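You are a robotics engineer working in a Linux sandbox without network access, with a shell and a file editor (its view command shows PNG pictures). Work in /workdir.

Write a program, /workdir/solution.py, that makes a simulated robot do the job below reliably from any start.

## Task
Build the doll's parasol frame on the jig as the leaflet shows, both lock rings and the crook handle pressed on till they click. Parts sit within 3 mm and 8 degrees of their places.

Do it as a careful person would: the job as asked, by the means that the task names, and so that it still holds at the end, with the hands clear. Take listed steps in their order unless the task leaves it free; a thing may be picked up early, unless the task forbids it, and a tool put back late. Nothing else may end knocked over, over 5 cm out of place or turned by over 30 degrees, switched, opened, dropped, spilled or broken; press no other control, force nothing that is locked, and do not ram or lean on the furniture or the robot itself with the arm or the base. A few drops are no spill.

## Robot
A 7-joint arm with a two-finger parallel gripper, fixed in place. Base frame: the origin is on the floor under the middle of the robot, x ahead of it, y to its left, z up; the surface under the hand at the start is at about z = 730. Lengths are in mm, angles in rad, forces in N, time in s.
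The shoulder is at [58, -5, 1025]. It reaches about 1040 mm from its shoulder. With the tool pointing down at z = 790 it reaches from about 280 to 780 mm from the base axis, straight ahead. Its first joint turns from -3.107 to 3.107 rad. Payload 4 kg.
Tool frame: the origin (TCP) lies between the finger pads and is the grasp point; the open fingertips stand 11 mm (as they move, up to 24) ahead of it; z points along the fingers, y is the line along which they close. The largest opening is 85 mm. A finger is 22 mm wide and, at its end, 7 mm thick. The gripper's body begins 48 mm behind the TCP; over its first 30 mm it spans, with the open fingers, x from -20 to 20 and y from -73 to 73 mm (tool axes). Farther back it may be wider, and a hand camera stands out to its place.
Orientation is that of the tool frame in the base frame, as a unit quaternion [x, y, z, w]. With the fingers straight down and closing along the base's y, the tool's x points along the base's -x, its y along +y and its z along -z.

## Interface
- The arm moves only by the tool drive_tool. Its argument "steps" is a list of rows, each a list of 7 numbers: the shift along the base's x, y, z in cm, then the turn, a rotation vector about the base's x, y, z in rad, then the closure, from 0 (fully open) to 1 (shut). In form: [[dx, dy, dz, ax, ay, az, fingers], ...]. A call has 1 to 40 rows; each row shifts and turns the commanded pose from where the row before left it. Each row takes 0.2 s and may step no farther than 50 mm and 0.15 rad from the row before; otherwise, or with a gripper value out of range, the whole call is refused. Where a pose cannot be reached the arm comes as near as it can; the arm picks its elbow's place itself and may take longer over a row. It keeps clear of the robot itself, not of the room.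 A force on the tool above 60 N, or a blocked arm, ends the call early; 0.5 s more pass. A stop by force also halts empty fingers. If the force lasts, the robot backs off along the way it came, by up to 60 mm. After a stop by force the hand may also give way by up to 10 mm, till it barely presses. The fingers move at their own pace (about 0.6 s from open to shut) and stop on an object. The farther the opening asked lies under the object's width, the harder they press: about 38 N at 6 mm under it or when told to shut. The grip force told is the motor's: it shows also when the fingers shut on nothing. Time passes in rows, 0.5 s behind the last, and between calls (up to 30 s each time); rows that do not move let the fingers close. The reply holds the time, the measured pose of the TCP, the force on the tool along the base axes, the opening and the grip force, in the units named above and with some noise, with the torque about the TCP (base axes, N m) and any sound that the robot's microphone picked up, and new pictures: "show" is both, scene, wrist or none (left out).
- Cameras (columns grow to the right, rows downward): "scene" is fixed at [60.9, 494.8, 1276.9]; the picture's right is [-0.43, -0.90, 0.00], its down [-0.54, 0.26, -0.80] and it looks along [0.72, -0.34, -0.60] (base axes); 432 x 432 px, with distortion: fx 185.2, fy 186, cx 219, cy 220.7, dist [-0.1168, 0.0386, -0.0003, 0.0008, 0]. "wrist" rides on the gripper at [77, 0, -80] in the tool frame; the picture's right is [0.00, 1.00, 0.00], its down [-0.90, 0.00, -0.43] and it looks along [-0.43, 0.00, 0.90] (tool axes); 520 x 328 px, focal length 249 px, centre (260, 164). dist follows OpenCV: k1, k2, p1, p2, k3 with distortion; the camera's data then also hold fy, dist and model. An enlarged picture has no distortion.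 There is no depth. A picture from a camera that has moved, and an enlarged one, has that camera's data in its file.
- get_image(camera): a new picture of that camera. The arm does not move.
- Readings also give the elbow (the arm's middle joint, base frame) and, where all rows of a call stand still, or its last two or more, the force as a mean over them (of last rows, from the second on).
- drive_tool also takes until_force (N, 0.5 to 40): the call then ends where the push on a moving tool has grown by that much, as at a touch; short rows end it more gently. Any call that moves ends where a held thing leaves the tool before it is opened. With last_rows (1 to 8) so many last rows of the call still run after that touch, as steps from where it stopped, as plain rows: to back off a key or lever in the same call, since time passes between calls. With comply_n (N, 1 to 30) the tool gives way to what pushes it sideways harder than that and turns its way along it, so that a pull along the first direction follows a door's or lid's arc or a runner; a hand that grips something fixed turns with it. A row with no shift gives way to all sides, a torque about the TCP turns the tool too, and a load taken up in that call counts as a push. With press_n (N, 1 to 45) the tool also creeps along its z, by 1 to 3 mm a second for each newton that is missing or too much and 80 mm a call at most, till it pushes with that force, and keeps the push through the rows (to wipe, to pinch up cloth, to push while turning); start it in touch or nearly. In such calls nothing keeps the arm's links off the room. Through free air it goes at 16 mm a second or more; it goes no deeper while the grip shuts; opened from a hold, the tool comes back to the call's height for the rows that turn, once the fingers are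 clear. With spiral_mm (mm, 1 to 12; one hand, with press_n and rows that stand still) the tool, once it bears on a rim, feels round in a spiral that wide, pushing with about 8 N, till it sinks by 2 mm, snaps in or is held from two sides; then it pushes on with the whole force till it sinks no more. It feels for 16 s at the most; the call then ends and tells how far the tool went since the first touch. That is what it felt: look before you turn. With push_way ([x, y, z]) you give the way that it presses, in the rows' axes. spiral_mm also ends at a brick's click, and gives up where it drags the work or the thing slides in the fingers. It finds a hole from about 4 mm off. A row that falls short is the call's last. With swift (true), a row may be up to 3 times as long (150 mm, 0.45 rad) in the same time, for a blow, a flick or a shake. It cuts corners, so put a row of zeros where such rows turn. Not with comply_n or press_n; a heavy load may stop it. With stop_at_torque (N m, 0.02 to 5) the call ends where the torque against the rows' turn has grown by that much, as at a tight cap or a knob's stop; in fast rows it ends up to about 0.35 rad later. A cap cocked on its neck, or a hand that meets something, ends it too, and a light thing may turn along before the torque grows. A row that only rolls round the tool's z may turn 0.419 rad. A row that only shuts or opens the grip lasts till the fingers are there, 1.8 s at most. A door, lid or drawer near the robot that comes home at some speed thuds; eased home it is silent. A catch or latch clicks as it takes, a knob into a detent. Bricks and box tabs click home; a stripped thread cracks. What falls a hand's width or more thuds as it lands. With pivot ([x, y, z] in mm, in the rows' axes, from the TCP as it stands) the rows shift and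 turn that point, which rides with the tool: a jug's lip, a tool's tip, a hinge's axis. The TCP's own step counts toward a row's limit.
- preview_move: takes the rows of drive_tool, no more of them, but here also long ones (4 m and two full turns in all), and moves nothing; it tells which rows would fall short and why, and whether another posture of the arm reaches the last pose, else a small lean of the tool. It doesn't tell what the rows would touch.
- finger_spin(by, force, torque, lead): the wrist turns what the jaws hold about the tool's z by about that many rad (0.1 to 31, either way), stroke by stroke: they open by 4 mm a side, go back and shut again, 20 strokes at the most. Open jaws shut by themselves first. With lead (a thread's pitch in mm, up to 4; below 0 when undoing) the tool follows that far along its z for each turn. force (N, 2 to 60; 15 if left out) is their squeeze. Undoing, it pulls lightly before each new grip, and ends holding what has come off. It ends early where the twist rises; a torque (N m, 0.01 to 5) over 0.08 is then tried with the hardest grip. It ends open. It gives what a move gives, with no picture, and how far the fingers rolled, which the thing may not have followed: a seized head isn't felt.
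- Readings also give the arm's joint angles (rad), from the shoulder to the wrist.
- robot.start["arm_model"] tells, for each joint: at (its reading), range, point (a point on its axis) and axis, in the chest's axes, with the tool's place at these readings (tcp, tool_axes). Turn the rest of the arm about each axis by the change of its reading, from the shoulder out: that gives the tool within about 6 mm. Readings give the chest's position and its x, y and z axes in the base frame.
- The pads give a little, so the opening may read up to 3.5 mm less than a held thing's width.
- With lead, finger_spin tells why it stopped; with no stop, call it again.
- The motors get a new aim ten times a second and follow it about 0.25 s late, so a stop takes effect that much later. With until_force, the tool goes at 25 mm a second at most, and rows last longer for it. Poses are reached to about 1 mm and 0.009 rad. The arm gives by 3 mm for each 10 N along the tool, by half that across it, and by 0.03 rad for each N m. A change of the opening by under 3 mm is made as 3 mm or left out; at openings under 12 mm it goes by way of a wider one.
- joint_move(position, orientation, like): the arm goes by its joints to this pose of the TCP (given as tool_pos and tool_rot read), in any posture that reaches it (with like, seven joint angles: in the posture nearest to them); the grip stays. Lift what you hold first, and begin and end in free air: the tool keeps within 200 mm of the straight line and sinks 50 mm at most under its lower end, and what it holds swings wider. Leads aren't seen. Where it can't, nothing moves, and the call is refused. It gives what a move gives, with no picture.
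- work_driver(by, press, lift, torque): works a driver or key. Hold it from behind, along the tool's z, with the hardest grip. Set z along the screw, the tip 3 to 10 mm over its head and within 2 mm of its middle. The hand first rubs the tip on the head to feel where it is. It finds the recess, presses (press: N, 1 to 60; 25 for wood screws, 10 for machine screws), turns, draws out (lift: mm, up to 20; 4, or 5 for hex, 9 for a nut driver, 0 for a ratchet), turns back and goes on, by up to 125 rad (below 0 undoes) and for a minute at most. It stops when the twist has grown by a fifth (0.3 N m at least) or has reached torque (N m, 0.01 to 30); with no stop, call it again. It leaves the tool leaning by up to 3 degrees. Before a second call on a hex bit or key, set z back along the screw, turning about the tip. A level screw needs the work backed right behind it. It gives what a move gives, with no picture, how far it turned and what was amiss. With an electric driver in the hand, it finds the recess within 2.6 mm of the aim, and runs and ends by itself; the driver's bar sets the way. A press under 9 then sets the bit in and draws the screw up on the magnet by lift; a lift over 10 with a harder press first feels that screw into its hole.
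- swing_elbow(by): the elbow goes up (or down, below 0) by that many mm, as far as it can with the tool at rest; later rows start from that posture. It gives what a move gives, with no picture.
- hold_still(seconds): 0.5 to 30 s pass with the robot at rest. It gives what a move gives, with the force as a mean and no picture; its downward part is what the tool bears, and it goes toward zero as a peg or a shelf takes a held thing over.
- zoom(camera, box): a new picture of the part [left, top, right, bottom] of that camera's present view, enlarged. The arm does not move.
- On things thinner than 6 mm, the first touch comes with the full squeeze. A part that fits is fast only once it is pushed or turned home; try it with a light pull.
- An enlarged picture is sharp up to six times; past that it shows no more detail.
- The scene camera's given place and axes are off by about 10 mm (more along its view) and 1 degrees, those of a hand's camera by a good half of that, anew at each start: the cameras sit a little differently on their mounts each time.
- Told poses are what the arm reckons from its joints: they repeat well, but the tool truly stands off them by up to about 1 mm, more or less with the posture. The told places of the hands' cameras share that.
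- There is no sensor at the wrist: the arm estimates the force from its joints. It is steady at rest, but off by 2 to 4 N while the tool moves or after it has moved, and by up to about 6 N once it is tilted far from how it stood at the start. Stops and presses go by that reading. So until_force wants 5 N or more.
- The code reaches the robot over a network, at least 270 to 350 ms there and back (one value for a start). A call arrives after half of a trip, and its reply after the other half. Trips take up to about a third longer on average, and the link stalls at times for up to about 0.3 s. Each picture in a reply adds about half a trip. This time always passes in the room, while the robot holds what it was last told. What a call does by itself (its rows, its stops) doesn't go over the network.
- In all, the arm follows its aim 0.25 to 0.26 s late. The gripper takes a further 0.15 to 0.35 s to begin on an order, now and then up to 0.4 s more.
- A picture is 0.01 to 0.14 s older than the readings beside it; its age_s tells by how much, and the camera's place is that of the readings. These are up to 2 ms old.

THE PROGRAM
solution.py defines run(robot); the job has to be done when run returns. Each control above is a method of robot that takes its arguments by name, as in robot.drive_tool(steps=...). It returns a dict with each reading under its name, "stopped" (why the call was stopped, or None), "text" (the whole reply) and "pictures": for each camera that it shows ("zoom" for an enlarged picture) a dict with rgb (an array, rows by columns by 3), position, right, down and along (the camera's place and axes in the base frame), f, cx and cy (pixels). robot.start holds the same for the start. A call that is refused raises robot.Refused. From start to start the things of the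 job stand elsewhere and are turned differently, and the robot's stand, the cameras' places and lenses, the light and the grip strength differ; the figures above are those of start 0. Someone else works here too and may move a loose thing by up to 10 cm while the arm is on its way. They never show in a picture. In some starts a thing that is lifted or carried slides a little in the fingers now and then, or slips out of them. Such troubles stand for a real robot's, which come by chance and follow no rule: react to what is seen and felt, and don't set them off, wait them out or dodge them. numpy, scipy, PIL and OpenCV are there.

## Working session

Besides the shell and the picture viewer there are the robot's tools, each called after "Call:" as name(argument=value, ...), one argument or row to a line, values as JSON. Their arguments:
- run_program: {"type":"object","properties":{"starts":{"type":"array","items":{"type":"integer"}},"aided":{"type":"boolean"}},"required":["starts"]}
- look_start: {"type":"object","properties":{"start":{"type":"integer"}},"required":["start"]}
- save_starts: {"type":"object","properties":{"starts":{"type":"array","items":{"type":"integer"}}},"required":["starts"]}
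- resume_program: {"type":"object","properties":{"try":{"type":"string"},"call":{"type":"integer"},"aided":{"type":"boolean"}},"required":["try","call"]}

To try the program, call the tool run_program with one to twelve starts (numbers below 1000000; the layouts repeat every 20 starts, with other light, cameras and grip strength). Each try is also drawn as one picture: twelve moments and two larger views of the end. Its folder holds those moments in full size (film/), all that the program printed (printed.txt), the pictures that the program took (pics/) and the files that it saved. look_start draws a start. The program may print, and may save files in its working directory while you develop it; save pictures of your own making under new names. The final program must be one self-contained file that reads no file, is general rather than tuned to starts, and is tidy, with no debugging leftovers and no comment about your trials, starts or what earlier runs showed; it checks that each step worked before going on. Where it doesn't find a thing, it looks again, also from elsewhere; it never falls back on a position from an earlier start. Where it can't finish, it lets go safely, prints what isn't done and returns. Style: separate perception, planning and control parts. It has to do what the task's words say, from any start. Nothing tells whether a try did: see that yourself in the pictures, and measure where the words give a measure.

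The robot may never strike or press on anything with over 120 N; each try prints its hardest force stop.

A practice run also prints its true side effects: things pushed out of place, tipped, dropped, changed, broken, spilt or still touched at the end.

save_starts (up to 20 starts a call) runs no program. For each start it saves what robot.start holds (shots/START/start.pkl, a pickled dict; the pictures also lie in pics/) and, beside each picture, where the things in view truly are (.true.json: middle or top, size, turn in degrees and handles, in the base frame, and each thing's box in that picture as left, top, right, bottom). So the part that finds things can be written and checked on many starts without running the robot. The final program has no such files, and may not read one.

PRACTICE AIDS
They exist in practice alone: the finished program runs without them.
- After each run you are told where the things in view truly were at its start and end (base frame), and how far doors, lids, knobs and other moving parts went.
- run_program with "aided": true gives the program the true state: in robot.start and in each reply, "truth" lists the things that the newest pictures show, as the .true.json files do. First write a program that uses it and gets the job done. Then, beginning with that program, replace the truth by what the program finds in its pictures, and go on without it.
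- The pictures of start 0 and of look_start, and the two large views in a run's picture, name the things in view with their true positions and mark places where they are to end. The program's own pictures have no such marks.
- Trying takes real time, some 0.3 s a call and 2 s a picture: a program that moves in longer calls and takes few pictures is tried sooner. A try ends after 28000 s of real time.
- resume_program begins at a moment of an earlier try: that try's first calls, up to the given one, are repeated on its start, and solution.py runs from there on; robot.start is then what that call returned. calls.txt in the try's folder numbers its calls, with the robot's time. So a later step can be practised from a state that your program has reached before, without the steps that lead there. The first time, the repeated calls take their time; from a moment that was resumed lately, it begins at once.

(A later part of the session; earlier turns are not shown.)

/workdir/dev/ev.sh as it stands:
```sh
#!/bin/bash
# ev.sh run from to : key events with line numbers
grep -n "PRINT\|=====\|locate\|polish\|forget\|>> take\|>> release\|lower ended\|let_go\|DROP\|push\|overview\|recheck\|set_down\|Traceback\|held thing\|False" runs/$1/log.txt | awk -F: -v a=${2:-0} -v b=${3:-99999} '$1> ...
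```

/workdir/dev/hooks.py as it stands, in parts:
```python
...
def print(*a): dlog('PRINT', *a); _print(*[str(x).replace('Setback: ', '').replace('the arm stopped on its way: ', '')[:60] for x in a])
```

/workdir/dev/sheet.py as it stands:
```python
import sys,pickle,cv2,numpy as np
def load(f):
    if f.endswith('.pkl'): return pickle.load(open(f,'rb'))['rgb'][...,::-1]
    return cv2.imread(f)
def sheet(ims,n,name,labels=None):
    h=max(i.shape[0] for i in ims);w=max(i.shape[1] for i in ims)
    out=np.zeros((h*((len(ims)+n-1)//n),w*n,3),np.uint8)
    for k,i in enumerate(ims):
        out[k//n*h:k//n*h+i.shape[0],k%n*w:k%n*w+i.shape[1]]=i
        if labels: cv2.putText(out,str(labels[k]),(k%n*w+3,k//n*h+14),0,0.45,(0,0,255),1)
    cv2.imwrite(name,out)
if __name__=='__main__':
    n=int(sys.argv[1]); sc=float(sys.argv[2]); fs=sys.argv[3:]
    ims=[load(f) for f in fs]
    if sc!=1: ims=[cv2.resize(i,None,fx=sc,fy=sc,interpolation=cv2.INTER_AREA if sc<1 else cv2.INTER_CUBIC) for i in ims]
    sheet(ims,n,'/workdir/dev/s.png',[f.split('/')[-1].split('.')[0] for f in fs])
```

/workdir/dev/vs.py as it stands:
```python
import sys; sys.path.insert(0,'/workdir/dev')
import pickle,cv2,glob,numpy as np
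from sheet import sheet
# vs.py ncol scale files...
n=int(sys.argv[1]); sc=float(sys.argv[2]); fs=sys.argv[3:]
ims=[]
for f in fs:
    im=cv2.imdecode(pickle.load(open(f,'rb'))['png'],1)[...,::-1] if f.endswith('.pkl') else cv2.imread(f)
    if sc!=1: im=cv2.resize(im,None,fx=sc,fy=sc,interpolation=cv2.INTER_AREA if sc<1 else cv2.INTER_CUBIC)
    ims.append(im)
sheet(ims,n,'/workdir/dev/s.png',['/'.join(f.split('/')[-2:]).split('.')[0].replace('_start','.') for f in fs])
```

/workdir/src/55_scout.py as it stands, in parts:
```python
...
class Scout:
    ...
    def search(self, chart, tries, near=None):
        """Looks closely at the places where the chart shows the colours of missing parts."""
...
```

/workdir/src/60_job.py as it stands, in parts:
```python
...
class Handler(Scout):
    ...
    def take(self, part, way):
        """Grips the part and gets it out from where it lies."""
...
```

```bash
cd /workdir && ls runs/023_start6 | grep -v "^f[0-9]\|^v[0-9]" ; ls runs/023_start6/film; cat dev/overview.txt | head -40; sed -n 139,182p runs/023_start6/log.txt | cut -c1-180
```

```text
calls.txt
film
film.png
log.txt
pics
printed.txt
solution.py
00_0s.png
01_59s.png
02_187s.png
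03_300s.png
04_590s.png
05_916s.png
06_1258s.png
07_1553s.png
08_2128s.png
09_2626s.png
10_3404s.png
11_3646s.png
== 0 [542.8, 30.5, 999.2] [0.0, 1.0, 0.0, 0.0] [  60.9  494.8 1276.9] (432, 432, 3) (328, 520, 3) 249.1 [57.6, -4.8, 0.0] [-0.0, -0.0, 1024.8]
    gold tip cup (734.0, -183.0, 736.0) [30.0, 30.0, 13.0] 130.0 0 [730.0, 743.0] {}
    long bamboo rib (571.0, 515.0, 760.0) [152.0, 12.0, 16.0] 5.0 0 [752.0, 768.0] {}
    red collar (652.0, -123.0, 751.0) [17.0, 18.0, 11.0] -90.0 0 [746.0, 757.0] {}
    red stretcher (433.0, 502.0, 755.0) [89.0, 12.0, 6.0] 5.0 0 [752.0, 758.0] {}
    short black notch (712.0, -259.0, 748.0) [50.0, 51.0, 24.0] -159.0 15 [727.0, 769.0] {}
    tall green runner (414.0, -267.0, 759.0) [50.0, 51.0, 44.0] 167.0 20 [728.0, 790.0] {}
    yellow stop sleeve (582.0, -123.0, 753.0) [17.0, 18.0, 22.0] -90.0 0 [742.0, 764.0] {}
== 1 [399.6, 230.0, 1068.4] [0.0, 1.0, 0.0, 0.0] [ 402.8 -487.8 1437.6] (432, 432, 3) (328, 520, 3) 249.1 [61.2, -5.2, 0.0] [0.0, 0.2, 1024.7]
    blue frame jig (412.0, 440.0, 830.0) [324.0, 286.0, 200.0] -45.0 0 [730.0, 930.0] {}
    crook handle (717.0, 266.0, 774.0) [53.0, 14.0, 66.0] -48.0 3 [740.0, 809.0] {}
    gold tip cup (799.0, 213.0, 736.0) [30.0, 30.0, 13.0] -89.0 0 [730.0, 743.0] {}
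    hub board (605.0, 232.0, 743.0) [170.0, 290.0, 26.0] -48.0 0 [730.0, 756.0] {}
    long bamboo rib (148.0, 751.0, 760.0) [152.0, 12.0, 16.0] 45.0 0 [752.0, 768.0] {}
    red collar (655.0, 333.0, 751.0) [17.0, 18.0, 11.0] -48.0 0 [746.0, 757.0] {}
    short black notch (504.0, 154.0, 754.0) [50.0, 51.0, 24.0] -61.0 0 [742.0, 766.0] {}
    tall green runner (685.0, 149.0, 752.0) [50.0, 51.0, 44.0] -98.0 0 [730.0, 774.0] {}
    white lock ring (551.0, 239.0, 752.0) [50.0, 50.0, 8.0] -48.0 0 [748.0, 756.0] {}
    white lock ring (608.0, 177.0, 752.0) [50.0, 50.0, 8.0] -48.0 0 [748.0, 756.0] {}
    yellow stop sleeve (603.0, 286.0, 753.0) [17.0, 18.0, 22.0] -48.0 0 [742.0, 764.0] {}
== 2 [451.5, 302.6, 983.6] [0.0, 1.0, -0.001, 0.001] [  56.5  642.5 1434.6] (432, 432, 3) (328, 520, 3) 249.1 [62.5, -4.8, 0.0] [-0.0, 0.1, 1024.9]
    long bamboo rib (624.0, 406.0, 760.0) [152.0, 12.0, 16.0] -1.0 0 [752.0, 768.0] {}
    red collar (643.0, -74.0, 751.0) [17.0, 18.0, 11.0] -86.0 0 [746.0, 757.0] {}
    red stretcher (485.0, 407.0, 755.0) [89.0, 12.0, 6.0] -1.0 0 [752.0, 758.0] {}
    short black notch (369.0, -107.0, 748.0) [50.0, 51.0, 24.0] 100.0 14 [729.0, 766.0] {}
    tall green runner (434.0, -202.0, 764.0) [50.0, 51.0, 44.0] -154.0 0 [742.0, 786.0] {}
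    yellow stop sleeve (573.0, -79.0, 753.0) [17.0, 18.0, 22.0] -86.0 0 [742.0, 764.0] {}
== 3 [350.5, 298.0, 1067.8] [0.0, 1.0, 0.0, 0.0] [  56.4  502.7 1272.7] (432, 432, 3) (328, 520, 3) 249.1 [63.7, -3.9, 0.0] [0.1, -0.1, 1024.7]
    gold tip cup (660.0, 180.0, 736.0) [30.0, 30.0, 13.0] -20.0 0 [730.0, 743.0] {}
    long bamboo rib (118.0, 793.0, 760.0) [152.0, 12.0, 16.0] 55.0 0 [752.0, 768.0] {}
    red collar (619.0, 374.0, 751.0) [17.0, 18.0, 11.0] -45.0 0 [746.0, 757.0] {}
    red stretcher (39.0, 679.0, 755.0) [89.0, 12.0, 6.0] 55.0 0 [752.0, 758.0] {}
    short black notch (477.0, 194.0, 754.0) [50.0, 51.0, 24.0] 41.0 0 [742.0, 766.0] {}
    tall green runner (588.0, 104.0, 752.0) [50.0, 51.0, 44.0] 78.0 0 [730.0, 774.0] {}
    yellow stop sleeve (569.0, 325.0, 753.0) [17.0, 18.0, 22.0] -45.0 0 [742.0, 764.0] {}
== 4 [378.0, 261.9, 1081.8] [0.0, 1.0, 0.0, 0.0] [  56.2  499.8 1432.2] (432, 432, 3) (328, 520, 3) 249.1 [62.5, -4.8, 0.0] [0.0, 0.1, 1024.6]
    gold tip cup (576.0, 49.0, 736.0) [30.0, 30.0, 13.0] 81.0 0 [730.0, 743.0] {}
    long bamboo rib (46.0, 734.0, 760.0) [152.0, 12.0, 16.0] 56.0 0 [752.0, 768.0] {}
    red collar (548.0, 303.0, 751.0) [17.0, 18.0, 11.0] -45.0 0 [746.0, 757.0] {}
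    red stretcher (-31.0, 619.0, 755.0) [89.0, 12.0, 6.0] 56.0 0 [752.0, 758.0] {}
>> take rib at [625. 359. 760.] up [0. 0. 1.] w 5.0 at [54.  0. 18.] z [-0.14 -0.   -0.99] cost 0.0 waycost 0.8
  #89 261.2s drive_tool16 up-1  pos [606.  364.8 812.2] F [ 1.9  0.7 -1.8] w 16.7  
  pic35 #90 zoom 1.4 view-aim [0.28 1.03 0.44] q [ 0.59  1.15  0.19  0.68 -0.27  1.44 -0.66]
fit26 take rib True d [ 0.37 -0.61  0.12 -0.55 -0.45  0.04] | 1.07 1.06 0.97 0.97 0.91
  #91 263.4s drive_tool2 up0  pos [606.8 363.8 812.8] F [ 2.1 -0.2 -1.8] w 16.7  
  #92 266.1s drive_tool9 up-5 {'until_force': 8.0} pos [606.8 362.7 774.7] F [ 2.1  0.4 -0.7] w 16.7  
  #93 267.6s drive_tool1 up0  pos [606.8 362.7 774.9] F [ 2.2  0.4 -0.9] w 4.8  
  #94 269.7s drive_tool6 up38  pos [606.8 363.4 812.9] F [ 2.  -0.3 -1.2] w 4.8  
DROP rib row 13 of 30 at [445. 220. 813.]
  #95 274.5s drive_tool17 up1  pos [444.1 199.3 814.3] F [ 0.4  0.  -1.3] w 18.7  
  #96 276.1s drive_tool1 up0  pos [444.2 199.4 814.2] F [ 0.5  0.1 -1.2] w 0.0  heard: thud
!! put: dropped
PRINT Setback: dropped
>> recover 
>> forget rib [21.  0. 11.]
  #97 277.9s drive_tool5 up30  pos [444.4 199.4 843.9] F [ 1.1 -0.5 -1.5] w 0.0  
>> track_jig 
  #98 280.9s drive_tool9 up93  pos [589.2  74.2 936.8] F [ 0.9  1.7 -0.3] w 0.0  
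  pic36 #99 zoom 1.3 view-aim [-0.34  0.46  0.91] q [ 0.22  0.6   0.49  1.53 -0.74  1.16 -1.29]
  #100 290.8s drive_tool40 up33  pos [558.3 145.  945.4] F [ 2.6  0.8 -0.4] w 0.0  
  #101 291.9s drive_tool1 up-8  pos [558.6 145.1 935.8] F [3.1 0.8 0.8] w 0.0  
  pic37 #102 zoom 1.3 view-aim [-1.19 -0.3   0.01] q [ 0.33  0.47 -0.22  1.72  0.61  0.84  1.72]
fit27 track_jig jig 0.74 d [-0.09 -0.23  0.    0.    0.   -0.02]
fit28 track_jig jig 0.74 d [0. 0. 0. 0. 0. 0.]
  #103 295.1s drive_tool5 up6  pos [448.7 188.9 943. ] F [ 2.  -0.5 -0.5] w 0.0  
  pic38 #104 zoom 1.0 view-aim [0.09 0.02 0.48] q [ 0.23  0.39 -0.39  1.77  0.3   0.98  1.86]
  #105 299.6s drive_tool14 up-0  pos [465.  202.5 941.3] F [ 1.9 -0.3  0.7] w 0.0  
  pic39 #106 zoom 1.0 view-aim [-0.28 -0.11  0.05] q [ 0.52  0.54 -0.    1.49  0.09  1.26  0.49]
  #107 303.9s drive_tool14 up-0  pos [472.3 175.3 941.1] F [ 1.1  0.3 -1.2] w 0.0  
  pic40 #108 zoom 1.0 view-aim [-0.21  0.11  0.08] q [ 0.51  0.51  0.3   1.56 -0.28  1.23 -0.64]
fit29 review collar worth 0.77 edge 0.45 d [-0.57  0.34 -1.2  -0.02  2.04 -0.  ]
fit30 review rib worth 0.97 edge 0.72 d [ 0.1   0.7  -0.45  1.04  0.5   0.47]
fit31 review rib worth 0.95 edge 0.67 d [-0.81  0.81  0.01  0.84  0.1   0.07]
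fit32 review stretcher worth 0.96 edge 0.71 d [-1.34  0.98 -0.88  0.85  0.13  0.17]
fit33 review stretcher worth 0.95 edge 0.72 d [-1.13  0.53 -0.2   1.48  0.36  0.55]
fit34 review stretcher worth 0.81 edge 0.62 d [-1.44  0.07  0.3  -0.15 -0.31 -0.23]
fit35 review stretcher worth 0.75 edge 0.58 d [ 0.31  0.36  0.   -0.64  0.22  0.05]
fit36 review stretcher worth 0.74 edge 0.58 d [-0.8  -0.13  0.09 -0.06 -0.23  0.77]
fit37 review runner worth 0.89 edge 0.59 d [ 0.27 -0.07 -1.37  0.17  1.16 -0.76]
>> identify rib [[580.0, -93.0, 724.0], [512.0, 11.0, 814.0]]
  #109 308.4s drive_tool10 up-3  pos [547.5 -39.6 882.2] F [ 0.6 -0.1 -1. ] w 0.0  
  pic41 #110 zoom 2.5 view-aim [ 0.15  0.14 -1.05] q [0.09 0.75 0.17 1.33 0.04 1.3  0.55]
  #111 315.0s drive_tool25 up1  pos [545.3 -41.5 882. ] F [ 2.2  0.6 -0.5] w 0.0  
  pic42 #112 zoom 2.5 view-aim [ 0.54 -0.46 -0.29] q [ 0.33  0.57  0.79  1.88 -0.86  0.84 -1.69]
```

```bash
cd /workdir && python3 dev/vs.py 3 1 runs/023_start6/pics/$(ls runs/023_start6/pics | sed -n 1p) >/dev/null 2>&1; ls runs/023_start6/pics | head -5; cat > /tmp/a.py <<'E'
import sys; sys.path.insert(0,'/workdir/dev')
from devlib import *
ims=[]
for n in (36,37,38,39,40):
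    d=pickle.load(open('/workdir/runs/023_start6/v%03d.pkl'%n,'rb')); ims.append(cv2.imdecode(d['png'],1)[...,::-1])
ims=[cv2.resize(i,(520,328)) for i in ims]+[np.zeros((328,520,3),np.uint8)]
cv2.imwrite('/workdir/dev/s.png',np.vstack([np.hstack(ims[:3]),np.hstack(ims[3:])]))
E
python3 /tmp/a.py; cat dev/devlib.py
```

```text
000_scene.json
000_scene.png
000_wrist.json
000_wrist.png
002_wrist.json
import sys,glob,pickle,json,os,time
sys.path.insert(0,'/workdir/dev')
from sheet import sheet
for _f in sorted(glob.glob('/workdir/src/*.py')):
    exec(compile(open(_f).read(),_f,'exec'),globals())
np.set_printoptions(precision=2,suppress=True,linewidth=170)
def overlay(v,bodies,others=(),scale=1,spacing=4,gamma=0.75,crop=None):
    im=(255*(v.rgb[...,::-1]/255.)**gamma).astype(np.uint8)
    im=cv2.resize(im,None,fx=scale,fy=scale,interpolation=cv2.INTER_CUBIC); allpx=[]
    for b in bodies:
        pts,px,n=v.edge_samples(b,[*bodies,*others],spacing)
        if not len(pts): continue
        allpx.append(px)
        w,s=v.steps(px,n,3); ok=(s*np.exp(-0.5*w**2)).max(1)>0.3
        for p,o in zip(px,ok):
            q=np.round((p+0.5)*scale-0.5).astype(int)
            im[max(q[1],0):q[1]+1+(scale>1),max(q[0],0):q[0]+1+(scale>1)]=(0,255,0) if o else (255,0,255)
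    if crop and allpx:
        c=(np.vstack(allpx).min(0)+np.vstack(allpx).max(0))/2*scale; h=np.array(crop)//2
        c=np.clip(c,h,np.maximum(np.array(im.shape[1::-1])-h,h)).astype(int); im=im[c[1]-h[1]:c[1]+h[1],c[0]-h[0]:c[0]+h[0]]
    return im
SH={f.name:f.shape for f in FIXTURES}
KI={k.name.replace(' ',''):k for k in (NOTCH,RUNNER,RING,SLEEVE,CUP,COLLAR,CROOK,RIB,STRETCHER)}
def raw_pic(run,n):
    d=pickle.load(open(glob.glob('/workdir/runs/%s/v%03d.pkl'%(run,n))[0],'rb')); d['rgb']=cv2.imdecode(d['png'],1); return d
_TONE={}
def lens_of(run,d):
    L=Lens()
    if 'lens' in d: L.pose,L.told_places,L.table_tone=d['lens'][0],[d['lens'][1]],d['lens'][2]
    else: L.pose,L.told_places=inverse(NOMINAL_MOUNT)@d['mount'],[np.zeros(6)]
    if L.table_tone is None:
        if run not in _TONE:
            L.balance([View(raw_pic(run,k),L,85) for k in range(1,8) if glob.glob('/workdir/runs/%s/v%03d.pkl'%(run,k))]); _TONE[run]=L.table_tone
        L.table_tone=_TONE[run]
    return L
def load_pic(run,n,lens=None):
    """view and the world as believed when it was taken"""
    d=raw_pic(run,n); v=View(d,lens or lens_of(run,d),d['width']); v.raw=d
    W=[Body(SH[a],p) if a in SH else Part(KI[a].shape,p,in_hand=h,kind=KI[a]) for a,p,h,pl in d['state']]
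    return v,W
def D6(a,b): return twist_between(a,b)*[1,1,1,57.3,57.3,57.3]
```

View /workdir/dev/s.png

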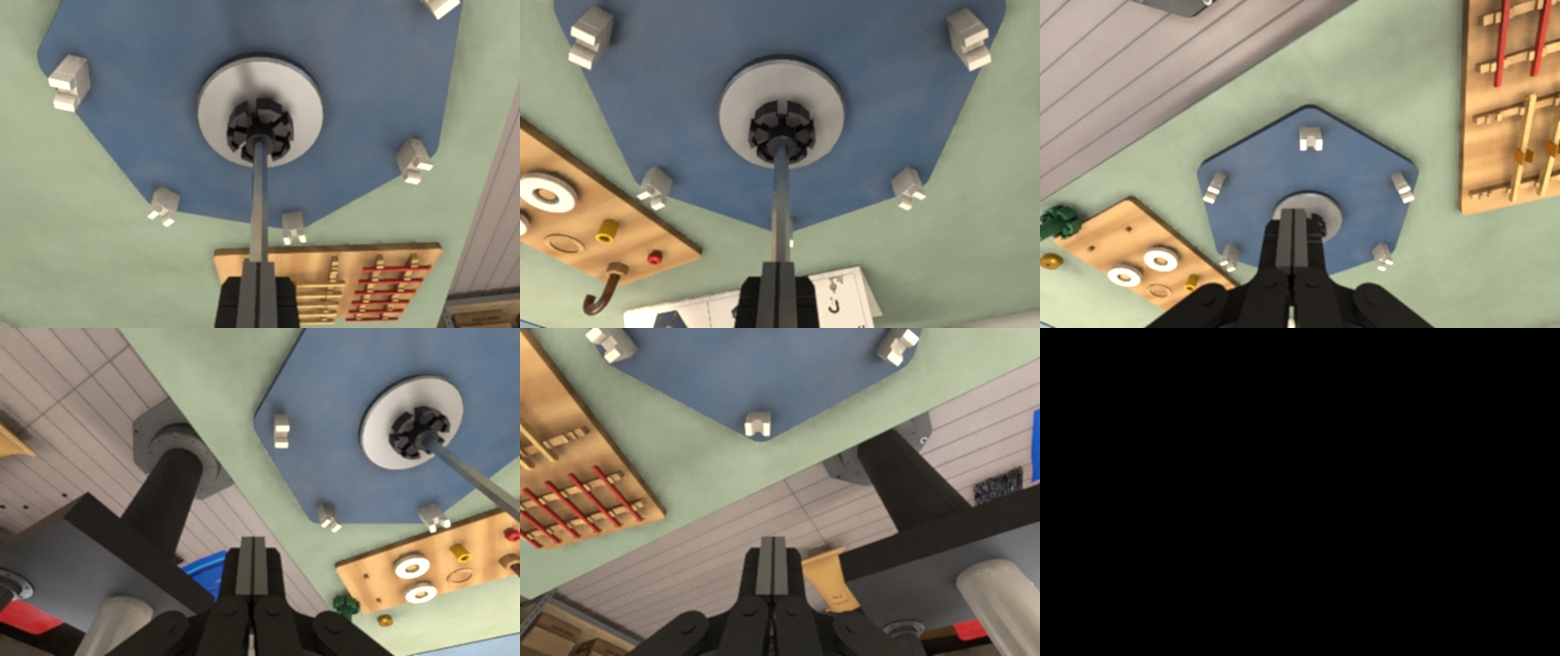

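```bash
cd /workdir && sed -n 467,478p runs/023_start6/log.txt | cut -c1-200; sed -n 614,625p runs/023_start6/log.txt | cut -c1-200;  sed -n 766,795p runs/023_start6/log.txt | cut -c1-200
```

```text
>> take rib at [663. 267. 746.] up [-0.18 -0.98 -0.12] w 7.7 at [136. -25.   0.] z [ 0.21  0.98 -0.  ] cost 3.4 waycost 1.8
  #309 849.4s drive_tool17 up-3  pos [723.1 296.9 798. ] F [ 1.6  0.3 -0.5] w 14.7  
  pic127 #310 zoom 2.1 view-aim [-0.48  0.37  0.43] q [ 0.43  1.33 -0.31  0.34  0.43  1.48 -0.12]
fit75 take rib True d [ 1.53 -0.35 -1.01 -1.54 -0.07 -1.21] | 0.96 0.95 0.94 0.84 0.78
  #311 851.8s drive_tool2 up3  pos [724.3 297.9 799.7] F [ 1.5 -0.2 -0.2] w 14.7  
  #312 854.5s drive_tool9 up-5 {'until_force': 8.0} pos [726.7 293.7 762.5] F [ 0.7 -1.  -1. ] w 14.7  
  #313 856.1s drive_tool1 up0  pos [726.6 293.7 762.5] F [ 0.7 -0.8 -0.8] w 0.0  
  #314 857.6s drive_tool1 up0  pos [726.7 293.6 762.5] F [ 0.7 -1.1 -0.8] w 14.7  
  #315 859.6s drive_tool5 up38  pos [724.4 299.4 800.4] F [ 2.1 -0.5 -1.4] w 14.7  
>> forget rib [665. 267. 747.]
!! take: the rib doesn't sit in the fingers as it should
PRINT Setback: the rib doesn't sit in the fingers as it should
>> take rib at [664. 266. 746.] up [-0.18 -0.97 -0.15] w 7.7 at [136. -25.   0.] z [ 0.21  0.98 -0.  ] cost 3.4 waycost 2.0
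  #409 1162.6s drive_tool23 up102  pos [724.4 293.4 796. ] F [ 1.4 -0.1 -1.4] w 14.3  
  pic171 #410 zoom 2.1 view-aim [-0.54 -1.25 -0.22] q [ 0.43  1.36 -0.43  0.29  0.57  1.52 -0.18]
fit100 take rib True d [ 1.13 -0.49 -0.84 -1.34 -0.05 -0.96] | 1.07 1.09 1.08 0.90 0.93
  #411 1165.0s drive_tool2 up3  pos [725.3 295.4 799.4] F [ 1.4  0.6 -1.2] w 14.3  
  #412 1167.6s drive_tool9 up-5 {'until_force': 8.0} pos [727.6 289.4 761.4] F [ 1.5  0.  -0.3] w 14.3  
  #413 1169.1s drive_tool1 up0  pos [727.6 289.3 761.3] F [ 1.5  0.1 -0.3] w 7.9  
  #414 1171.2s drive_tool6 up38  pos [727.7 289.8 800. ] F [ 1.7  0.3 -1.8] w 7.9  
>> set_down 
  #415 1183.1s drive_tool40 up60  pos [ 575.7 -261.7  860. ] F [ 1.8  2.4 -0.6] w 0.0 stopped in row 40: the held thing left the tool 
!! set_down: the arm stopped on its way: stopped in row 40: the held thing left the tool; the commanded pose is now the measured one
PRINT Setback: the arm stopped on its way: stopped in row 40: the held thing left the tool; the commanded pose is now the measured one
>> take rib at [ 543. -217.  761.] up [-0.    0.99  0.13] w 8.3 at [136.  19.   3.] z [ 0.21 -0.97 -0.13] cost 2.5 askew waycost 0.3
  #512 1456.9s drive_tool13 up-2  pos [ 553.2 -278.6  817.1] F [ 0.4  0.  -0.6] w 14.7  
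  pic218 #513 zoom 2.3 view-aim [-0.81  0.21 -0.19] q [-0.07  0.83  0.62  1.53 -0.39  0.79 -0.7 ]
fit125 take rib True d [ 0.76  0.35  0.28 -1.09 -0.12  0.37] | 0.99 0.98 0.99 0.81 0.75
  #514 1459.2s drive_tool2 up1  pos [ 554.8 -279.   818.2] F [ 0.3  0.  -1.1] w 14.7  
  #515 1461.8s drive_tool9 up-5 {'until_force': 8.0} pos [ 553.8 -279.3  780.2] F [ 1.6 -0.1 -0.5] w 14.7  
  #516 1463.1s drive_tool1 up0  pos [ 553.9 -279.2  780.5] F [ 1.5 -0.2 -0.4] w 7.9  
  #517 1465.2s drive_tool6 up38  pos [ 554.3 -278.7  819.2] F [ 1.3  0.6 -0.7] w 7.9  
>> set_down 
  #518 1468.7s drive_tool10 up-2  pos [ 649.2 -437.4  783.3] F [ 0.8  1.1 -1.2] w 7.9  
  pic219 #519 zoom 2.8 view-aim [-0.24  0.32  0.45] q [-0.46  1.16  0.43  0.82 -0.36  1.03 -0.29]
  best follow_in_hand rib 0.77 d [-0.2  -0.06  0.92  0.    0.32  0.11] | 0.77 0.76 0.77 0.76 0.76
fit126 sight rib 0.75 d [-0.02  0.06  0.15  0.    0.08 -0.04] jig 0.00 d [0. 0. 0. 0. 0. 0.]
    in hand off grip [-0.22  0.04  0.82  0.32  0.27  0.04]
  #520 1471.0s drive_tool2 up0  pos [ 649.7 -437.1  783.5] F [ 0.8  0.9 -0.8] w 7.9  
  #521 1473.9s drive_tool10 up-5 {'until_force': 8.0} pos [ 650.4 -437.4  756.4] F [ 0.4  0.2 -0.8] w 7.9  
<< lower ended -2.1 []
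>> release at [ 582. -320.  739.] up [0. 1. 0.] tool z [ 0.1  -0.18 -0.98]
  #522 1475.2s drive_tool2 up2  pos [ 650.4 -437.6  758.6] F [ 0.5  0.1 -1.5] w 7.9  
  #523 1476.7s drive_tool1 up0  pos [ 650.6 -437.5  758.1] F [ 0.6  0.  -1.6] w 14.7  
  #524 1478.5s drive_tool5 up38  pos [ 650.5 -436.9  796.2] F [0.5 1.  0.2] w 14.7  
>> forget rib [ 615. -385.  739.]
>> identify rib [[582.0, -320.0, 739.0], [657.0, -449.0, 739.0]]
  #525 1482.4s drive_tool14 up57  pos [ 617.9 -384.7  853.1] F [ 1.7  1.2 -1.3] w 14.7  
  pic220 #526 zoom 2.3 view-aim [-0.1   0.04 -0.29] q [-0.53  1.01  0.51  0.95 -0.74  1.26 -1.57]
  #527 1489.2s drive_tool25 up-0  pos [ 594.8 -398.9  851.2] F [ 1.  -0.2 -0.6] w 14.7  
  pic221 #528 zoom 2.3 view-aim [-1.1  -0.37  0.46] q [-0.56  1.04  0.24  0.78 -0.19  1.34  1.24]
fit127 locate rib none mid [ 613.59 -388.26  790.37] up [-0.81  0.07 -0.58] cpu 1.3 | 0.20/0.14/0 0.19/0.13/22 0.19/0.11/8 0.18/0.12/23 0.18/0.11/4 0.18/0.11/154
!! set_down: the rib isn't where it was set down
PRINT Setback: the rib isn't where it was set down
```

```bash
cd /workdir && W=150 dev/ev.sh 023_start0 | grep -v "locate.*none\|lower ended\|locate.*FOUND" | awk 'NR>20' | head -150
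```

```text
166:take rib at [587 346 760] up [0 0 1] w 5.0 at [54 0 18] z [-0.14 0 -0.99] cost 0.0 waycost 0.4
174:DROP rib row 27 of 30 at [553 51 843]
178:PRINT dropped
180:forget rib [21 0 11]
207:fit40 polish rib FOUND mid [552.12 31.08 778.77] up [0 0 1] moved 170 | 1.13/0.92 rival 0.93/24 0.93/24
208:= 1 rib
210:= 2 rib
211:take rib at [584 380 760] up [0 0 1] w 5.0 at [54 0 18] z [-0.14 0 -0.99] cost 0.0 waycost 0.7
227:release at [567 112 774] up [-0.01 0 1 ] tool z [-0.12 0.07 -0.99]
234:= 3 rib
235:take rib at [580 414 760] up [0 0 1] w 5.0 at [54 0 18] z [-0.14 0 -0.99] cost 0.0 waycost 0.5
251:release at [567 129 774] up [-0.01 0 1 ] tool z [-0.12 -0.07 -0.99]
258:= 4 rib
259:take rib at [577 447 760] up [0 0 1] w 5.0 at [54 0 18] z [-0.14 0 -0.99] cost 0.0 waycost 0.8
275:release at [553 137 774] up [-0.01 0 1 ] tool z [0 -0.14 -0.99]
282:= 5 rib
283:take rib at [574 481 760] up [0 0 1] w 5.0 at [52 0 17] z [-0.07 0 -1 ] cost 0.0 waycost 1.0
291:DROP rib row 17 of 21 at [501 191 813]
295:PRINT dropped
297:forget rib [21 0 12]
334:fit64 polish rib FOUND mid [485.1 211.43 758.89] up [-0.11 0.02 0.99] moved 0 | 1.10/0.86 rival 1.05/154 1.05/154
335:= 5 rib
336:take rib at [485 211 759] up [-0.11 0.02 0.99] w 5.0 at [54 0 18] z [-0.14 0 -0.99] cost 0.0 waycost 0.4
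352:release at [539 129 774] up [-0.01 0 1 ] tool z [0.12 -0.07 -0.99]
359:= 6 rib
360:take rib at [570 515 760] up [0 0 1] w 5.0 at [50 0 17] z [0 0 -1] cost 0.0 waycost 1.3
376:release at [539 112 774] up [-0.01 0 1 ] tool z [0 0 -1]
383:= 7 lock ring
398:recheck 
403:fit78 polish stretcher FOUND mid [449.68 332.64 755.01] up [0 0.01 1 ] moved 0 | 1.13/0.85 rival 1.03/89 1.03/89
411:take lock ring at [513 -123 752] up [0 0 1] w 50.0 at [5 0 25] z [-0.62 0 -0.79] cost 2.1 waycost 0.2
419:DROP lock ring row 12 of 26 at [521 -66 1020]
423:PRINT dropped
425:forget lock ring [8 0 20]
458:fit100 polish lock ring FOUND mid [507.07 -41.31 743.07] up [0.34 0.18 0.92] moved 0 | 1.16/0.83 rival
459:= 7 lock ring
481:take lock ring at [507 -41 743] up [0.34 0.18 0.92] w 50.0 at [8 0 24] z [-0.69 0 -0.72] cost 2.5 waycost 2.0
504:release at [553 120 778] up [0 0 1] tool z [0.2 -0.66 -0.72]
511:= 8 sleeve
512:take sleeve at [583 -122 753] up [0 0 1] w 17.6 at [7 0 30] z [-0.62 0 -0.79] cost 1.3 waycost 0.2
528:release at [553 120 788] up [0 0 1] tool z [0.32 -0.53 -0.78]
535:= 9 runner
536:take runner at [415 -267 759] up [0.33 -0.1 0.94] w 21.0 at [18 0 47] z [-0.71 0 -0.71] cost 1.7 waycost 0.6
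552:release at [553 120 810] up [0 0 1] tool z [0 -0.71 -0.7 ]
559:= 10 stretcher
560:take stretcher at [450 332 755] up [0 0 1] w 3.9 at [38 0 20] z [0.34 0 -0.94] cost 0.0 waycost 0.4
581:release at [553 104 820] up [-0.47 0 0.88] tool z [0.01 0.19 -0.98]
588:= 11 stretcher
589:take stretcher at [447 366 755] up [0 0 1] w 3.9 at [38 0 20] z [0.34 0 -0.94] cost 0.0 waycost 0.3
597:DROP stretcher row 21 of 30 at [667 222 835]
601:PRINT dropped
603:forget stretcher [-3 0 20]
628:fit134 polish stretcher FOUND mid [656.59 243.62 733.14] up [0 0.06 1 ] moved 0 | 1.08/0.77 rival 0.97/89 0.97/89
629:= 11 stretcher
630:take stretcher at [657 244 733] up [0 0.06 1 ] w 4.2 at [64 1 25] z [0.53 -0.05 -0.85] cost 4.5 askew waycost 1.5
638:set_down 
640: #363 1007.0s drive_tool40 up64 pos [679.8 237.7 854 ] F [-0.1 0.3 -3.1] w 0.0 stopped in row 5: the held thing left the tool 
642:PRINT the arm stopped on its way: stopped in row 5: the held thing left the tool; the commanded pose is now the measured one
644:forget stretcher [-33 0 10]
671:fit142 polish stretcher FOUND mid [659.89 242.32 733 ] up [0 0.01 1 ] moved 0 | 1.15/0.88 rival 1.04/89 1.04/89
672:= 11 stretcher
673:take stretcher at [660 242 733] up [0 0.01 1 ] w 3.9 at [64 0 25] z [0.53 0 -0.85] cost 2.7 waycost 2.1
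694:release at [567 112 820] up [-0.47 0 0.88] tool z [0.04 -0.01 -1 ]
701:= 12 stretcher
702:take stretcher at [443 400 755] up [0 0 1] w 3.9 at [38 0 20] z [0.34 0 -0.94] cost 0.0 waycost 0.3
718:release at [567 128 820] up [-0.47 0 0.88] tool z [-0.13 -0.07 -0.99]
725:= 13 stretcher
726:take stretcher at [440 434 755] up [0 0 1] w 3.9 at [38 0 20] z [0.34 0 -0.94] cost 0.0 waycost 0.3
734:DROP stretcher row 3 of 14 at [466 368 820]
738:PRINT dropped
740:forget stretcher [-3 0 20]
765:fit156 polish stretcher FOUND mid [458.34 401.52 758.12] up [0 1 -0.02] moved 0 | 1.02/0.81 rival 0.94/89 0.94/89
766:= 13 stretcher
767:take stretcher at [458 402 758] up [0 1 -0.02] w 5.8 at [79 19 -0] z [0 -1 0] cost 1.2 waycost 0.3
775:set_down 
784:release at [464 -229 747] up [0 0.64 0.77] tool z [-0.01 0.76 -0.65]
788:forget stretcher [423 -229 747]
797:fit160 polish stretcher FOUND mid [423.01 -229.87 745.01] up [0 0 -1] moved 0 | 1.12/0.85 rival 1.03/89 1.03/89
798:take stretcher at [423 -230 745] up [0 0 -1] w 3.9 at [38 0 -25] z [0.34 0 0.94] cost 1.5 waycost 0.6
815:release at [553 137 820] up [-0.47 0 -0.88] tool z [0 -0.14 -0.99]
822:= 14 stretcher
823:take stretcher at [437 468 755] up [0 0 1] w 3.9 at [38 0 20] z [0.34 0 -0.94] cost 0.0 waycost 0.4
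840:release at [539 129 820] up [-0.47 0 0.88] tool z [0.13 -0.08 -0.99]
847:= 15 stretcher
848:take stretcher at [433 502 755] up [0 0 1] w 3.9 at [38 0 20] z [0.34 0 -0.94] cost 0.0 waycost 0.6
856:DROP stretcher row 7 of 23 at [384 351 823]
860:PRINT dropped
862:forget stretcher [-3 0 20]
882:overview 
901:fit171 polish stretcher FOUND mid [350.31 361.25 734.32] up [-0.05 -1 0 ] moved 14 | 1.21/0.91 rival 1.12/4 1.12/90
902:= 15 stretcher
903:take stretcher at [350 361 734] up [-0.05 -1 0 ] w 5.8 at [84 -25 0] z [-0.21 0.98 0 ] cost 3.4 waycost 0.6
912:forget stretcher [350 360 736]
914:PRINT the stretcher doesn't sit in the fingers as it should
937:fit175 polish stretcher FOUND mid [350.31 361.26 734.34] up [-0.05 1 -0.01] moved 0 | 1.19/0.89 rival 1.08/90 1.08/90
938:= 15 stretcher
939:take stretcher at [350 361 734] up [-0.05 1 -0.01] w 5.8 at [79 24 -0] z [0 -1 0] cost 2.7 waycost 0.5
948:forget stretcher [350 360 736]
950:PRINT the stretcher doesn't sit in the fingers as it should
973:fit179 polish stretcher FOUND mid [350.79 361.34 734.38] up [-0.05 1 -0.01] moved 0 | 1.17/0.87 rival 1.07/89 1.07/89
974:= 15 stretcher
975:take stretcher at [351 361 734] up [-0.05 1 -0.01] w 5.8 at [79 24 -0] z [0 -1 0] cost 2.7 waycost 0.5
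984:forget stretcher [351 360 736]
986:PRINT the stretcher doesn't sit in the fingers as it should
1005:fit182 polish stretcher none mid [326.04 314.55 802.04] up [-0.93 0.36 0.08] moved 32 | 0.41/0.25 rival 0.40/10 0.40/8
1014:fit184 polish stretcher FOUND mid [350.53 361.14 734.54] up [-0.05 1 0 ] moved 0 | 1.07/0.84 rival 0.98/90 0.98/90
1015:= 15 stretcher
1016:take stretcher at [351 361 735] up [-0.05 1 0 ] w 5.8 at [79 24 -0] z [0 -1 0] cost 2.7 waycost 0.6
1025:forget stretcher [351 361 736]
1027:PRINT the stretcher doesn't sit in the fingers as it should
1048:overview 
1067:fit189 polish stretcher FOUND mid [349.97 361.22 734.32] up [-0.05 1 -0.01] moved 0 | 1.17/0.87 rival 1.06/90 1.06/90
1068:= 15 stretcher
1069:take stretcher at [350 361 734] up [-0.05 1 -0.01] w 5.8 at [72 26 -0] z [0.26 -0.97 0 ] cost 3.6 waycost 0.5
1077:set_down 
1079: #646 1795.7s drive_tool40 up113 pos [352.6 327.7 910.2] F [0.3 -0.4 -0.4] w 0.0 stopped in row 11: the held thing left the tool heard: thud
1081:PRINT the arm stopped on its way: stopped in row 11: the held thing left the tool; the commanded pose is now the measured one
1083:forget stretcher [-36 0 17]
1107:overview 
1130:overview 
1159:fit200 polish stretcher none mid [503.13 178.4 812.83] up [-0.44 -0.52 -0.74] moved 17 | 0.29/0.24 rival 0.28/46 0.27/4
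1166:overview 
1202:fit205 polish stretcher none mid [570.19 -15.53 767.42] up [0.82 0.11 -0.56] moved 103 | 0.29/0.23 rival 0.26/3 0.25/91
1203:= 15 stretcher
1205:PRINT no stretcher is to be seen
1228:overview 
1252:overview 
1281:overview 
1311:fit216 polish stretcher none mid [454.87 -58.6 793.06] up [-0.78 -0.51 0.35] moved 108 | 0.27/0.26 rival 0.26/10 0.26/94
1321:fit218 polish stretcher none mid [521.25 217.11 826.76] up [-0.35 0.5 0.79] moved 27 | 0.25/0.17 rival 0.25/9 0.24/4
1322:= 15 stretcher
1324:PRINT no stretcher is to be seen
1325:PRINT Stopped: no stretcher is to be seen
1327:PRINT Not done: stretcher, lock ring, tip cup, collar, crook handle
```

```bash
cd /workdir && cat > dev/slips.py <<'E'
import re,sys,glob
for f in sorted(sum([glob.glob('/workdir/runs/%s*/log.txt'%a) for a in sys.argv[1:]],[])):
    L=open(f).read().split('\n'); take=None; n=0
    for i,l in enumerate(L):
        if l.startswith('>> take'): take=l; ti=i; tg=None; n+=1
        m=re.match(r'\s+#\d+ ([\d.]+)s drive_tool(\d+)',l)
        if m and take and tg is None and m.group(2)=='1' and 'until_force' in L[i-1]: tg=float(m.group(1)); w=l.split(' w ')[1].split()[0]
        if 'held thing left' in l and m:
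            print(f.split('/')[-2],i+1,'dt %.1f'%(float(m.group(1))-(tg or 0)),re.sub(r'\s+',' ',take[8:].split(' up ')[0]),re.sub(r'\s+',' ',re.search(r' w [\d.]+ at \[.*?\]',take).group(0)) if ' w ' in take else '','got',w,'|',re.sub(r'\s+',' ',re.search(r'pos \[.*?\]',l).group(0)),re.search(r'row \d+',l).group(0),'of',m.group(2))
    print(f.split('/')[-2],'takes',n)
E
python3 dev/slips.py 019 020 021 022 023; sed -n 903,912p runs/023_start0/log.txt | cut -c1-170;  sed -n 939,948p runs/023_start0/log.txt | cut -c1-170
```

```text
>> take stretcher at [350. 361. 734.] up [-0.05 -1.   -0.  ] w 5.8 at [ 84. -25.   0.] z [-0.21  0.98 -0.  ] cost 3.4 waycost 0.6
  #525 1440.8s drive_tool31 up-0  pos [351.9 317.2 796.1] F [-0.3 -1.  -0.6] w 13.2  
  pic162 #526 zoom 3.1 view-aim [1.27 0.09 0.94] q [ 1.    0.62  0.46  2.09 -1.02  0.57 -1.29]
fit172 take stretcher True d [ 1.15 -0.66  0.08  0.25  0.08 -1.11] | 1.13 1.06 1.12 1.02 1.08
  #527 1443.0s drive_tool2 up2  pos [350.9 316.7 798.2] F [-0.8 -2.1 -1. ] w 13.2  
  #528 1445.6s drive_tool9 up-5 {'until_force': 8.0} pos [350.8 317.1 760.2] F [ 0.3 -1.9 -0.1] w 13.2  
  #529 1447.0s drive_tool1 up0  pos [350.8 317.1 760.2] F [ 0.4 -1.9 -0.1] w 0.0  
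  #530 1448.4s drive_tool1 up0  pos [350.8 317.1 760.2] F [ 0.4 -1.9 -0.1] w 12.9  
  #531 1450.2s drive_tool5 up38  pos [350.7 317.1 798.3] F [-0.5 -2.1  0.1] w 12.9  
>> forget stretcher [350. 360. 736.]
>> take stretcher at [350. 361. 734.] up [-0.05  1.   -0.01] w 5.8 at [79. 24. -0.] z [ 0. -1.  0.] cost 2.7 waycost 0.5
  #549 1510.6s drive_tool16 up-1  pos [349.9 323.5 794.5] F [-0.3 -2.1 -0.7] w 12.9  
  pic171 #550 zoom 2.8 view-aim [-0.04  0.57  0.72] q [ 1.31  0.73  0.74  1.95 -0.81  0.74 -1.62]
fit176 take stretcher True d [ 0.94  0.46 -0.   -0.79 -0.19  1.07] | 1.10 1.05 1.10 1.01 0.95
  #551 1512.7s drive_tool2 up2  pos [350.8 323.4 795.2] F [ 0.1 -2.3 -0.2] w 12.9  
  #552 1515.3s drive_tool9 up-5 {'until_force': 8.0} pos [351.  322.2 758.1] F [ 0.9 -0.2  0.8] w 12.9  
  #553 1516.6s drive_tool1 up0  pos [351.1 322.4 758.3] F [ 0.9 -0.4  0.5] w 0.0  
  #554 1518.0s drive_tool1 up0  pos [351.  322.3 758.3] F [ 0.9 -0.5  0.2] w 12.9  
  #555 1519.8s drive_tool5 up38  pos [350.8 323.3 796.9] F [ 0.3 -0.3 -2.2] w 12.9  
>> forget stretcher [350. 360. 736.]Traceback (most recent call last):
  File "/workdir/dev/slips.py", line 9, in <module>
    print(f.split('/')[-2],i+1,'dt %.1f'%(float(m.group(1))-(tg or 0)),re.sub(r'\s+',' ',take[8:].split(' up ')[0]),re.sub(r'\s+',' ',re.search(r' w [\d.]+ at \[.*?\]',take).group(0)) if ' w ' in take else '','got',w,'|',re.sub(r'\s+',' ',re.search(r'pos \[.*?\]',l).group(0)),re.search(r'row \d+',l).group(0),'of',m.group(2))
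                                                                                                                                      ^^^^^^^^^^^^^^^^^^^^^^^^^^^^^^^^^^^^^^^^^^^^^
AttributeError: 'NoneType' object has no attribute 'group'
```

```bash
cd /workdir && sed -i "s/re.search(r' w \[\\\\d.\]+ at \\\\\[.\*?\\\\\]',take).group(0)) if ' w ' in take else ''/(re.search(r' w [\\\\d.]+ at \\\\[.*?\\\\]',take) or [''])[0])/" dev/slips.py && python3 dev/slips.py 019 020 021 022 023 | cut -c1-150
```

```text
019_start0 225 dt 5.0 rib at [570.45 515.27 759.98] tilt 0 w 5 lean 0 cost 0.0 waycost 1.4  got 5.0 | pos [509.4 468. 971.7] row 7 of 34
019_start0 takes 7
019_start10 220 dt 4.9 rib at [579.99 405.43 759.98] tilt 0 w 5 lean 8 cost 0.0 waycost 0.5  got 5.1 | pos [534.1 327.9 813. ] row 9 of 22
019_start10 takes 7
019_start3 308 dt 3.9 rib at [172.68 752.11 759.98] tilt 0 w 5 lean -12 cost 0.0 waycost 0.5  got 4.9 | pos [239.8 670.5 801.1] row 4 of 4
019_start3 takes 7
019_start7 takes 12
021_start3 190 dt 4.6 rib at [145. 772. 760.]  w 5.0 at [90. 0. 24.] got 4.9 | pos [188.2 695.1 818.9] row 6 of 20
021_start3 684 dt 2.1 crook handle at [683. 308. 774.]  w 13.0 at [ 4. 0. 58.] got 13.1 | pos [675.3 317.5 838. ] row 6 of 6
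021_start3 takes 48
022_start0 takes 24
022_start1 74 dt 8.4 notch at [504. 155. 754.]  w 21.0 at [ 7. 0. 42.] got 20.8 | pos [419.4 423.6 978.3] row 22 of 22
022_start1 takes 21
022_start10 147 dt 1.9 rib at [588. 473. 760.]  w 5.0 at [52. 0. 17.] got 4.8 | pos [568.4 474.8 808.7] row 6 of 6
022_start10 takes 23
022_start15 257 dt 8.6 lock ring at [484. 239. 752.]  w 50.0 at [ 5. 0. 25.] got 49.7 | pos [ 419.6 331.4 1021.3] row 16 of 26
022_start15 takes 18
022_start17 takes 23
022_start2 takes 23
022_start6 takes 28
022_start7 takes 23
023_start0 640 dt 9.1 stretcher at [657. 244. 733.]  w 4.2 at [64. 1. 25.] got 4.0 | pos [679.8 237.7 854. ] row 5 of 40
023_start0 1079 dt 10.2 stretcher at [350. 361. 734.]  w 5.8 at [72. 26. -0.] got 5.0 | pos [352.6 327.7 910.2] row 11 of 40
023_start0 takes 29
023_start15 876 dt 5.1 stretcher at [-17. 685. 755.]  w 3.9 at [38. 0. 20.] got 4.0 | pos [ 46.2 534.9 823.3] row 9 of 24
023_start15 takes 25
023_start3 563 dt 2.3 runner at [418. 342. 758.]  w 21.0 at [18. 0. 38.] got 20.9 | pos [421.3 357.2 815.5] row 6 of 6
023_start3 656 dt 2.0 stretcher at [149. 600. 755.]  w 3.9 at [38. 0. 20.] got 4.0 | pos [147.8 598.5 814.2] row 6 of 6
023_start3 689 dt 2.0 stretcher at [148. 597. 755.]  w 3.9 at [ 38. -0. -20.] got 4.0 | pos [145.7 595.2 813.2] row 6 of 6
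023_start3 865 dt 4.5 stretcher at [ 38. 678. 755.]  w 3.9 at [38. 0. 20.] got 4.0 | pos [ 63.1 595.9 819.2] row 5 of 10
023_start3 913 dt 2.0 stretcher at [ 42. 656. 755.]  w 3.9 at [ 53. -0. -20.] got 4.0 | pos [ 52. 665.4 814. ] row 6 of 6
023_start3 takes 30
023_start6 623 dt 14.0 rib at [664. 266. 746.]  w 7.7 at [136. -25. 0.] got 7.9 | pos [ 575.7 -261.7 860. ] row 40 of 40
023_start6 takes 14
```

```bash
cd /workdir && W=140 dev/ev.sh 023_start3 500 | grep -v "locate.*none\|lower ended\|locate.*FOUND\|^[0-9]*: #" | head -120
```

```text
521:fit110 polish runner FOUND mid [418.39 341.55 758.05] up [0.75 0.64 0.15] moved 0 | 1.00/0.70 rival 0.79/10 0.79/10
522:= 9 runner
523:push 
524:forget runner [418 342 758]
526:PRINT the runner lies where it can't be gripped
554:fit117 polish runner FOUND mid [418.2 341.66 758.15] up [0.75 0.64 0.15] moved 0 | 1.03/0.74 rival 0.82/10 0.81/10
555:= 9 runner
556:take runner at [418 342 758] up [0.75 0.64 0.15] w 21.0 at [18 0 38] z [-0.97 0 -0.26] cost 4.0 waycost 3.2
565:PRINT the arm stopped on its way: stopped in row 6: the held thing left the tool; the commanded pose is now the measured one
567:forget runner [11 0 21]
594:fit125 polish runner FOUND mid [406.22 346.5 769.52] up [0 0 1] moved 0 | 1.04/0.75 rival 0.67/4 0.61/7
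595:= 9 runner
596:take runner at [406 346 770] up [0 0 1] w 21.0 at [5 0 49] z [-0.53 0 -0.85] cost 0.9 waycost 0.3
617:release at [375 474 810] up [0 0 1] tool z [0.52 0.09 -0.85]
624:= 10 stretcher
625:take stretcher at [177 581 755] up [0 0 1] w 3.9 at [38 0 20] z [0.34 0 -0.94] cost 0.0 waycost 0.5
641:release at [387 463 820] up [-0.47 0 0.88] tool z [-0.08 0.09 -0.99]
648:= 11 stretcher
649:take stretcher at [149 600 755] up [0 0 1] w 3.9 at [38 0 20] z [0.34 0 -0.94] cost 0.0 waycost 0.3
658:PRINT the arm stopped on its way: stopped in row 6: the held thing left the tool; the commanded pose is now the measured one
660:forget stretcher [-3 0 20]
680:fit139 polish stretcher FOUND mid [147.95 597.36 755.17] up [0 -0.02 -1 ] moved 0 | 1.16/0.85 rival 1.04/89 1.04/89
681:= 11 stretcher
682:take stretcher at [148 597 755] up [0 -0.02 -1 ] w 3.9 at [38 0 -20] z [0.34 0 0.94] cost 0.0 waycost 0.3
691:PRINT the arm stopped on its way: stopped in row 6: the held thing left the tool; the commanded pose is now the measured one
693:forget stretcher [-3 0 20]
713:fit146 polish stretcher FOUND mid [146.96 597.24 757.16] up [0.09 0.01 1 ] moved 0 | 1.17/0.83 rival 1.01/89 1.01/89
714:= 11 stretcher
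715:take stretcher at [147 597 757] up [0.09 0.01 1 ] w 3.9 at [38 0 20] z [0.34 0 -0.94] cost 0.0 waycost 0.3
723:DROP stretcher row 10 of 20 at [331 610 830]
727:PRINT dropped
729:forget stretcher [-3 0 20]
757:fit155 polish stretcher FOUND mid [302.57 652.53 733.02] up [0 0.04 1 ] moved 0 | 1.16/0.86 rival 1.05/13 1.05/21
758:= 11 stretcher
759:take stretcher at [303 653 733] up [0 0.04 1 ] w 3.9 at [38 0 26] z [0.34 0 -0.94] cost 3.1 waycost 0.9
775:release at [391 479 820] up [-0.47 0 0.88] tool z [-0.15 -0.04 -0.99]
782:= 12 stretcher
783:take stretcher at [121 620 755] up [0 0 1] w 3.9 at [38 0 20] z [0.34 0 -0.94] cost 0.0 waycost 0.3
799:release at [380 490 820] up [-0.47 0 0.88] tool z [-0.03 -0.14 -0.99]
806:= 13 stretcher
807:take stretcher at [94 639 755] up [0 0 1] w 3.9 at [38 0 20] z [0.34 0 -0.94] cost 0.0 waycost 0.3
823:release at [364 486 820] up [-0.47 0 0.88] tool z [0.1 -0.11 -0.99]
830:= 14 stretcher
831:take stretcher at [66 659 755] up [0 0 1] w 3.9 at [38 0 20] z [0.34 0 -0.94] cost 0.0 waycost 0.4
847:release at [360 470 820] up [-0.47 0 0.88] tool z [0.15 0.04 -0.99]
854:= 15 stretcher
855:take stretcher at [38 678 755] up [0 0 1] w 3.9 at [38 0 20] z [0.34 0 -0.94] cost 0.0 waycost 0.6
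864:DROP stretcher row 6 of 23 at [89 549 821]
868:PRINT dropped
870:forget stretcher [-3 0 20]
885:overview 
904:fit171 polish stretcher FOUND mid [42.41 656.16 755.22] up [0 -0.01 -1 ] moved 0 | 1.20/0.87 rival 1.08/89 1.08/89
905:= 15 stretcher
906:take stretcher at [42 656 755] up [0 -0.01 -1 ] w 3.9 at [53 0 -20] z [0.34 0 0.94] cost 0.8 waycost 0.4
915:PRINT the arm stopped on its way: stopped in row 6: the held thing left the tool; the commanded pose is now the measured one
917:forget stretcher [-17 0 15]
933:fit174 polish stretcher FOUND mid [38.98 650.27 755.19] up [0 -0.03 -1 ] moved 0 | 1.12/0.81 rival 1.01/89 1.01/89
934:= 15 stretcher
935:take stretcher at [39 650 755] up [0 -0.03 -1 ] w 3.9 at [53 0 -25] z [0.34 0 0.94] cost 2.3 waycost 0.6
951:release at [371 459 820] up [-0.47 0 -0.88] tool z [0.04 0.14 -0.99]
958:= 16 lock ring
976:take lock ring at [578 215 752] up [0 0 1] w 50.0 at [3 0 25] z [-0.53 0 -0.85] cost 1.8 waycost 0.2
995:release at [375 474 824] up [0 0 1] tool z [0.52 0.13 -0.85]
1002:= 17 tip cup
1003:take tip cup at [659 179 737] up [0 0 1] w 30.0 at [0 0 25] z [0 0 -1] cost 0.5 waycost 0.4
1011:DROP tip cup row 9 of 27 at [652 186 962]
1015:PRINT dropped
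1017:forget tip cup [0 0 19]
1035:fit195 polish tip cup FOUND mid [659.59 179.3 736.64] up [0.01 0 1 ] moved 0 | 1.05/0.77 rival 0.75/33
1036:= 17 tip cup
1037:take tip cup at [660 179 737] up [0.01 0 1 ] w 30.0 at [0 0 25] z [0 0 -1] cost 0.5 waycost 0.2
1053:release at [375 474 890] up [0 0 1] tool z [0 0 -1]
1060:= 18 collar
1061:take collar at [618 373 752] up [0 0 1] w 17.8 at [0 0 26] z [0 0 -1] cost 0.8 waycost 0.4
1069:DROP collar row 10 of 30 at [474 274 868]
1073:PRINT dropped
1075:forget collar [0 0 20]
1079:PRINT there is no free viewpoint
1084:PRINT there is no free viewpoint
1089:PRINT there is no free viewpoint
1094:PRINT there is no free viewpoint
1099:PRINT there is no free viewpoint
1104:PRINT there is no free viewpoint
1109:PRINT there is no free viewpoint
1110:PRINT Stopped: there is no free viewpoint
1112:PRINT Not done: collar, crook handle
```

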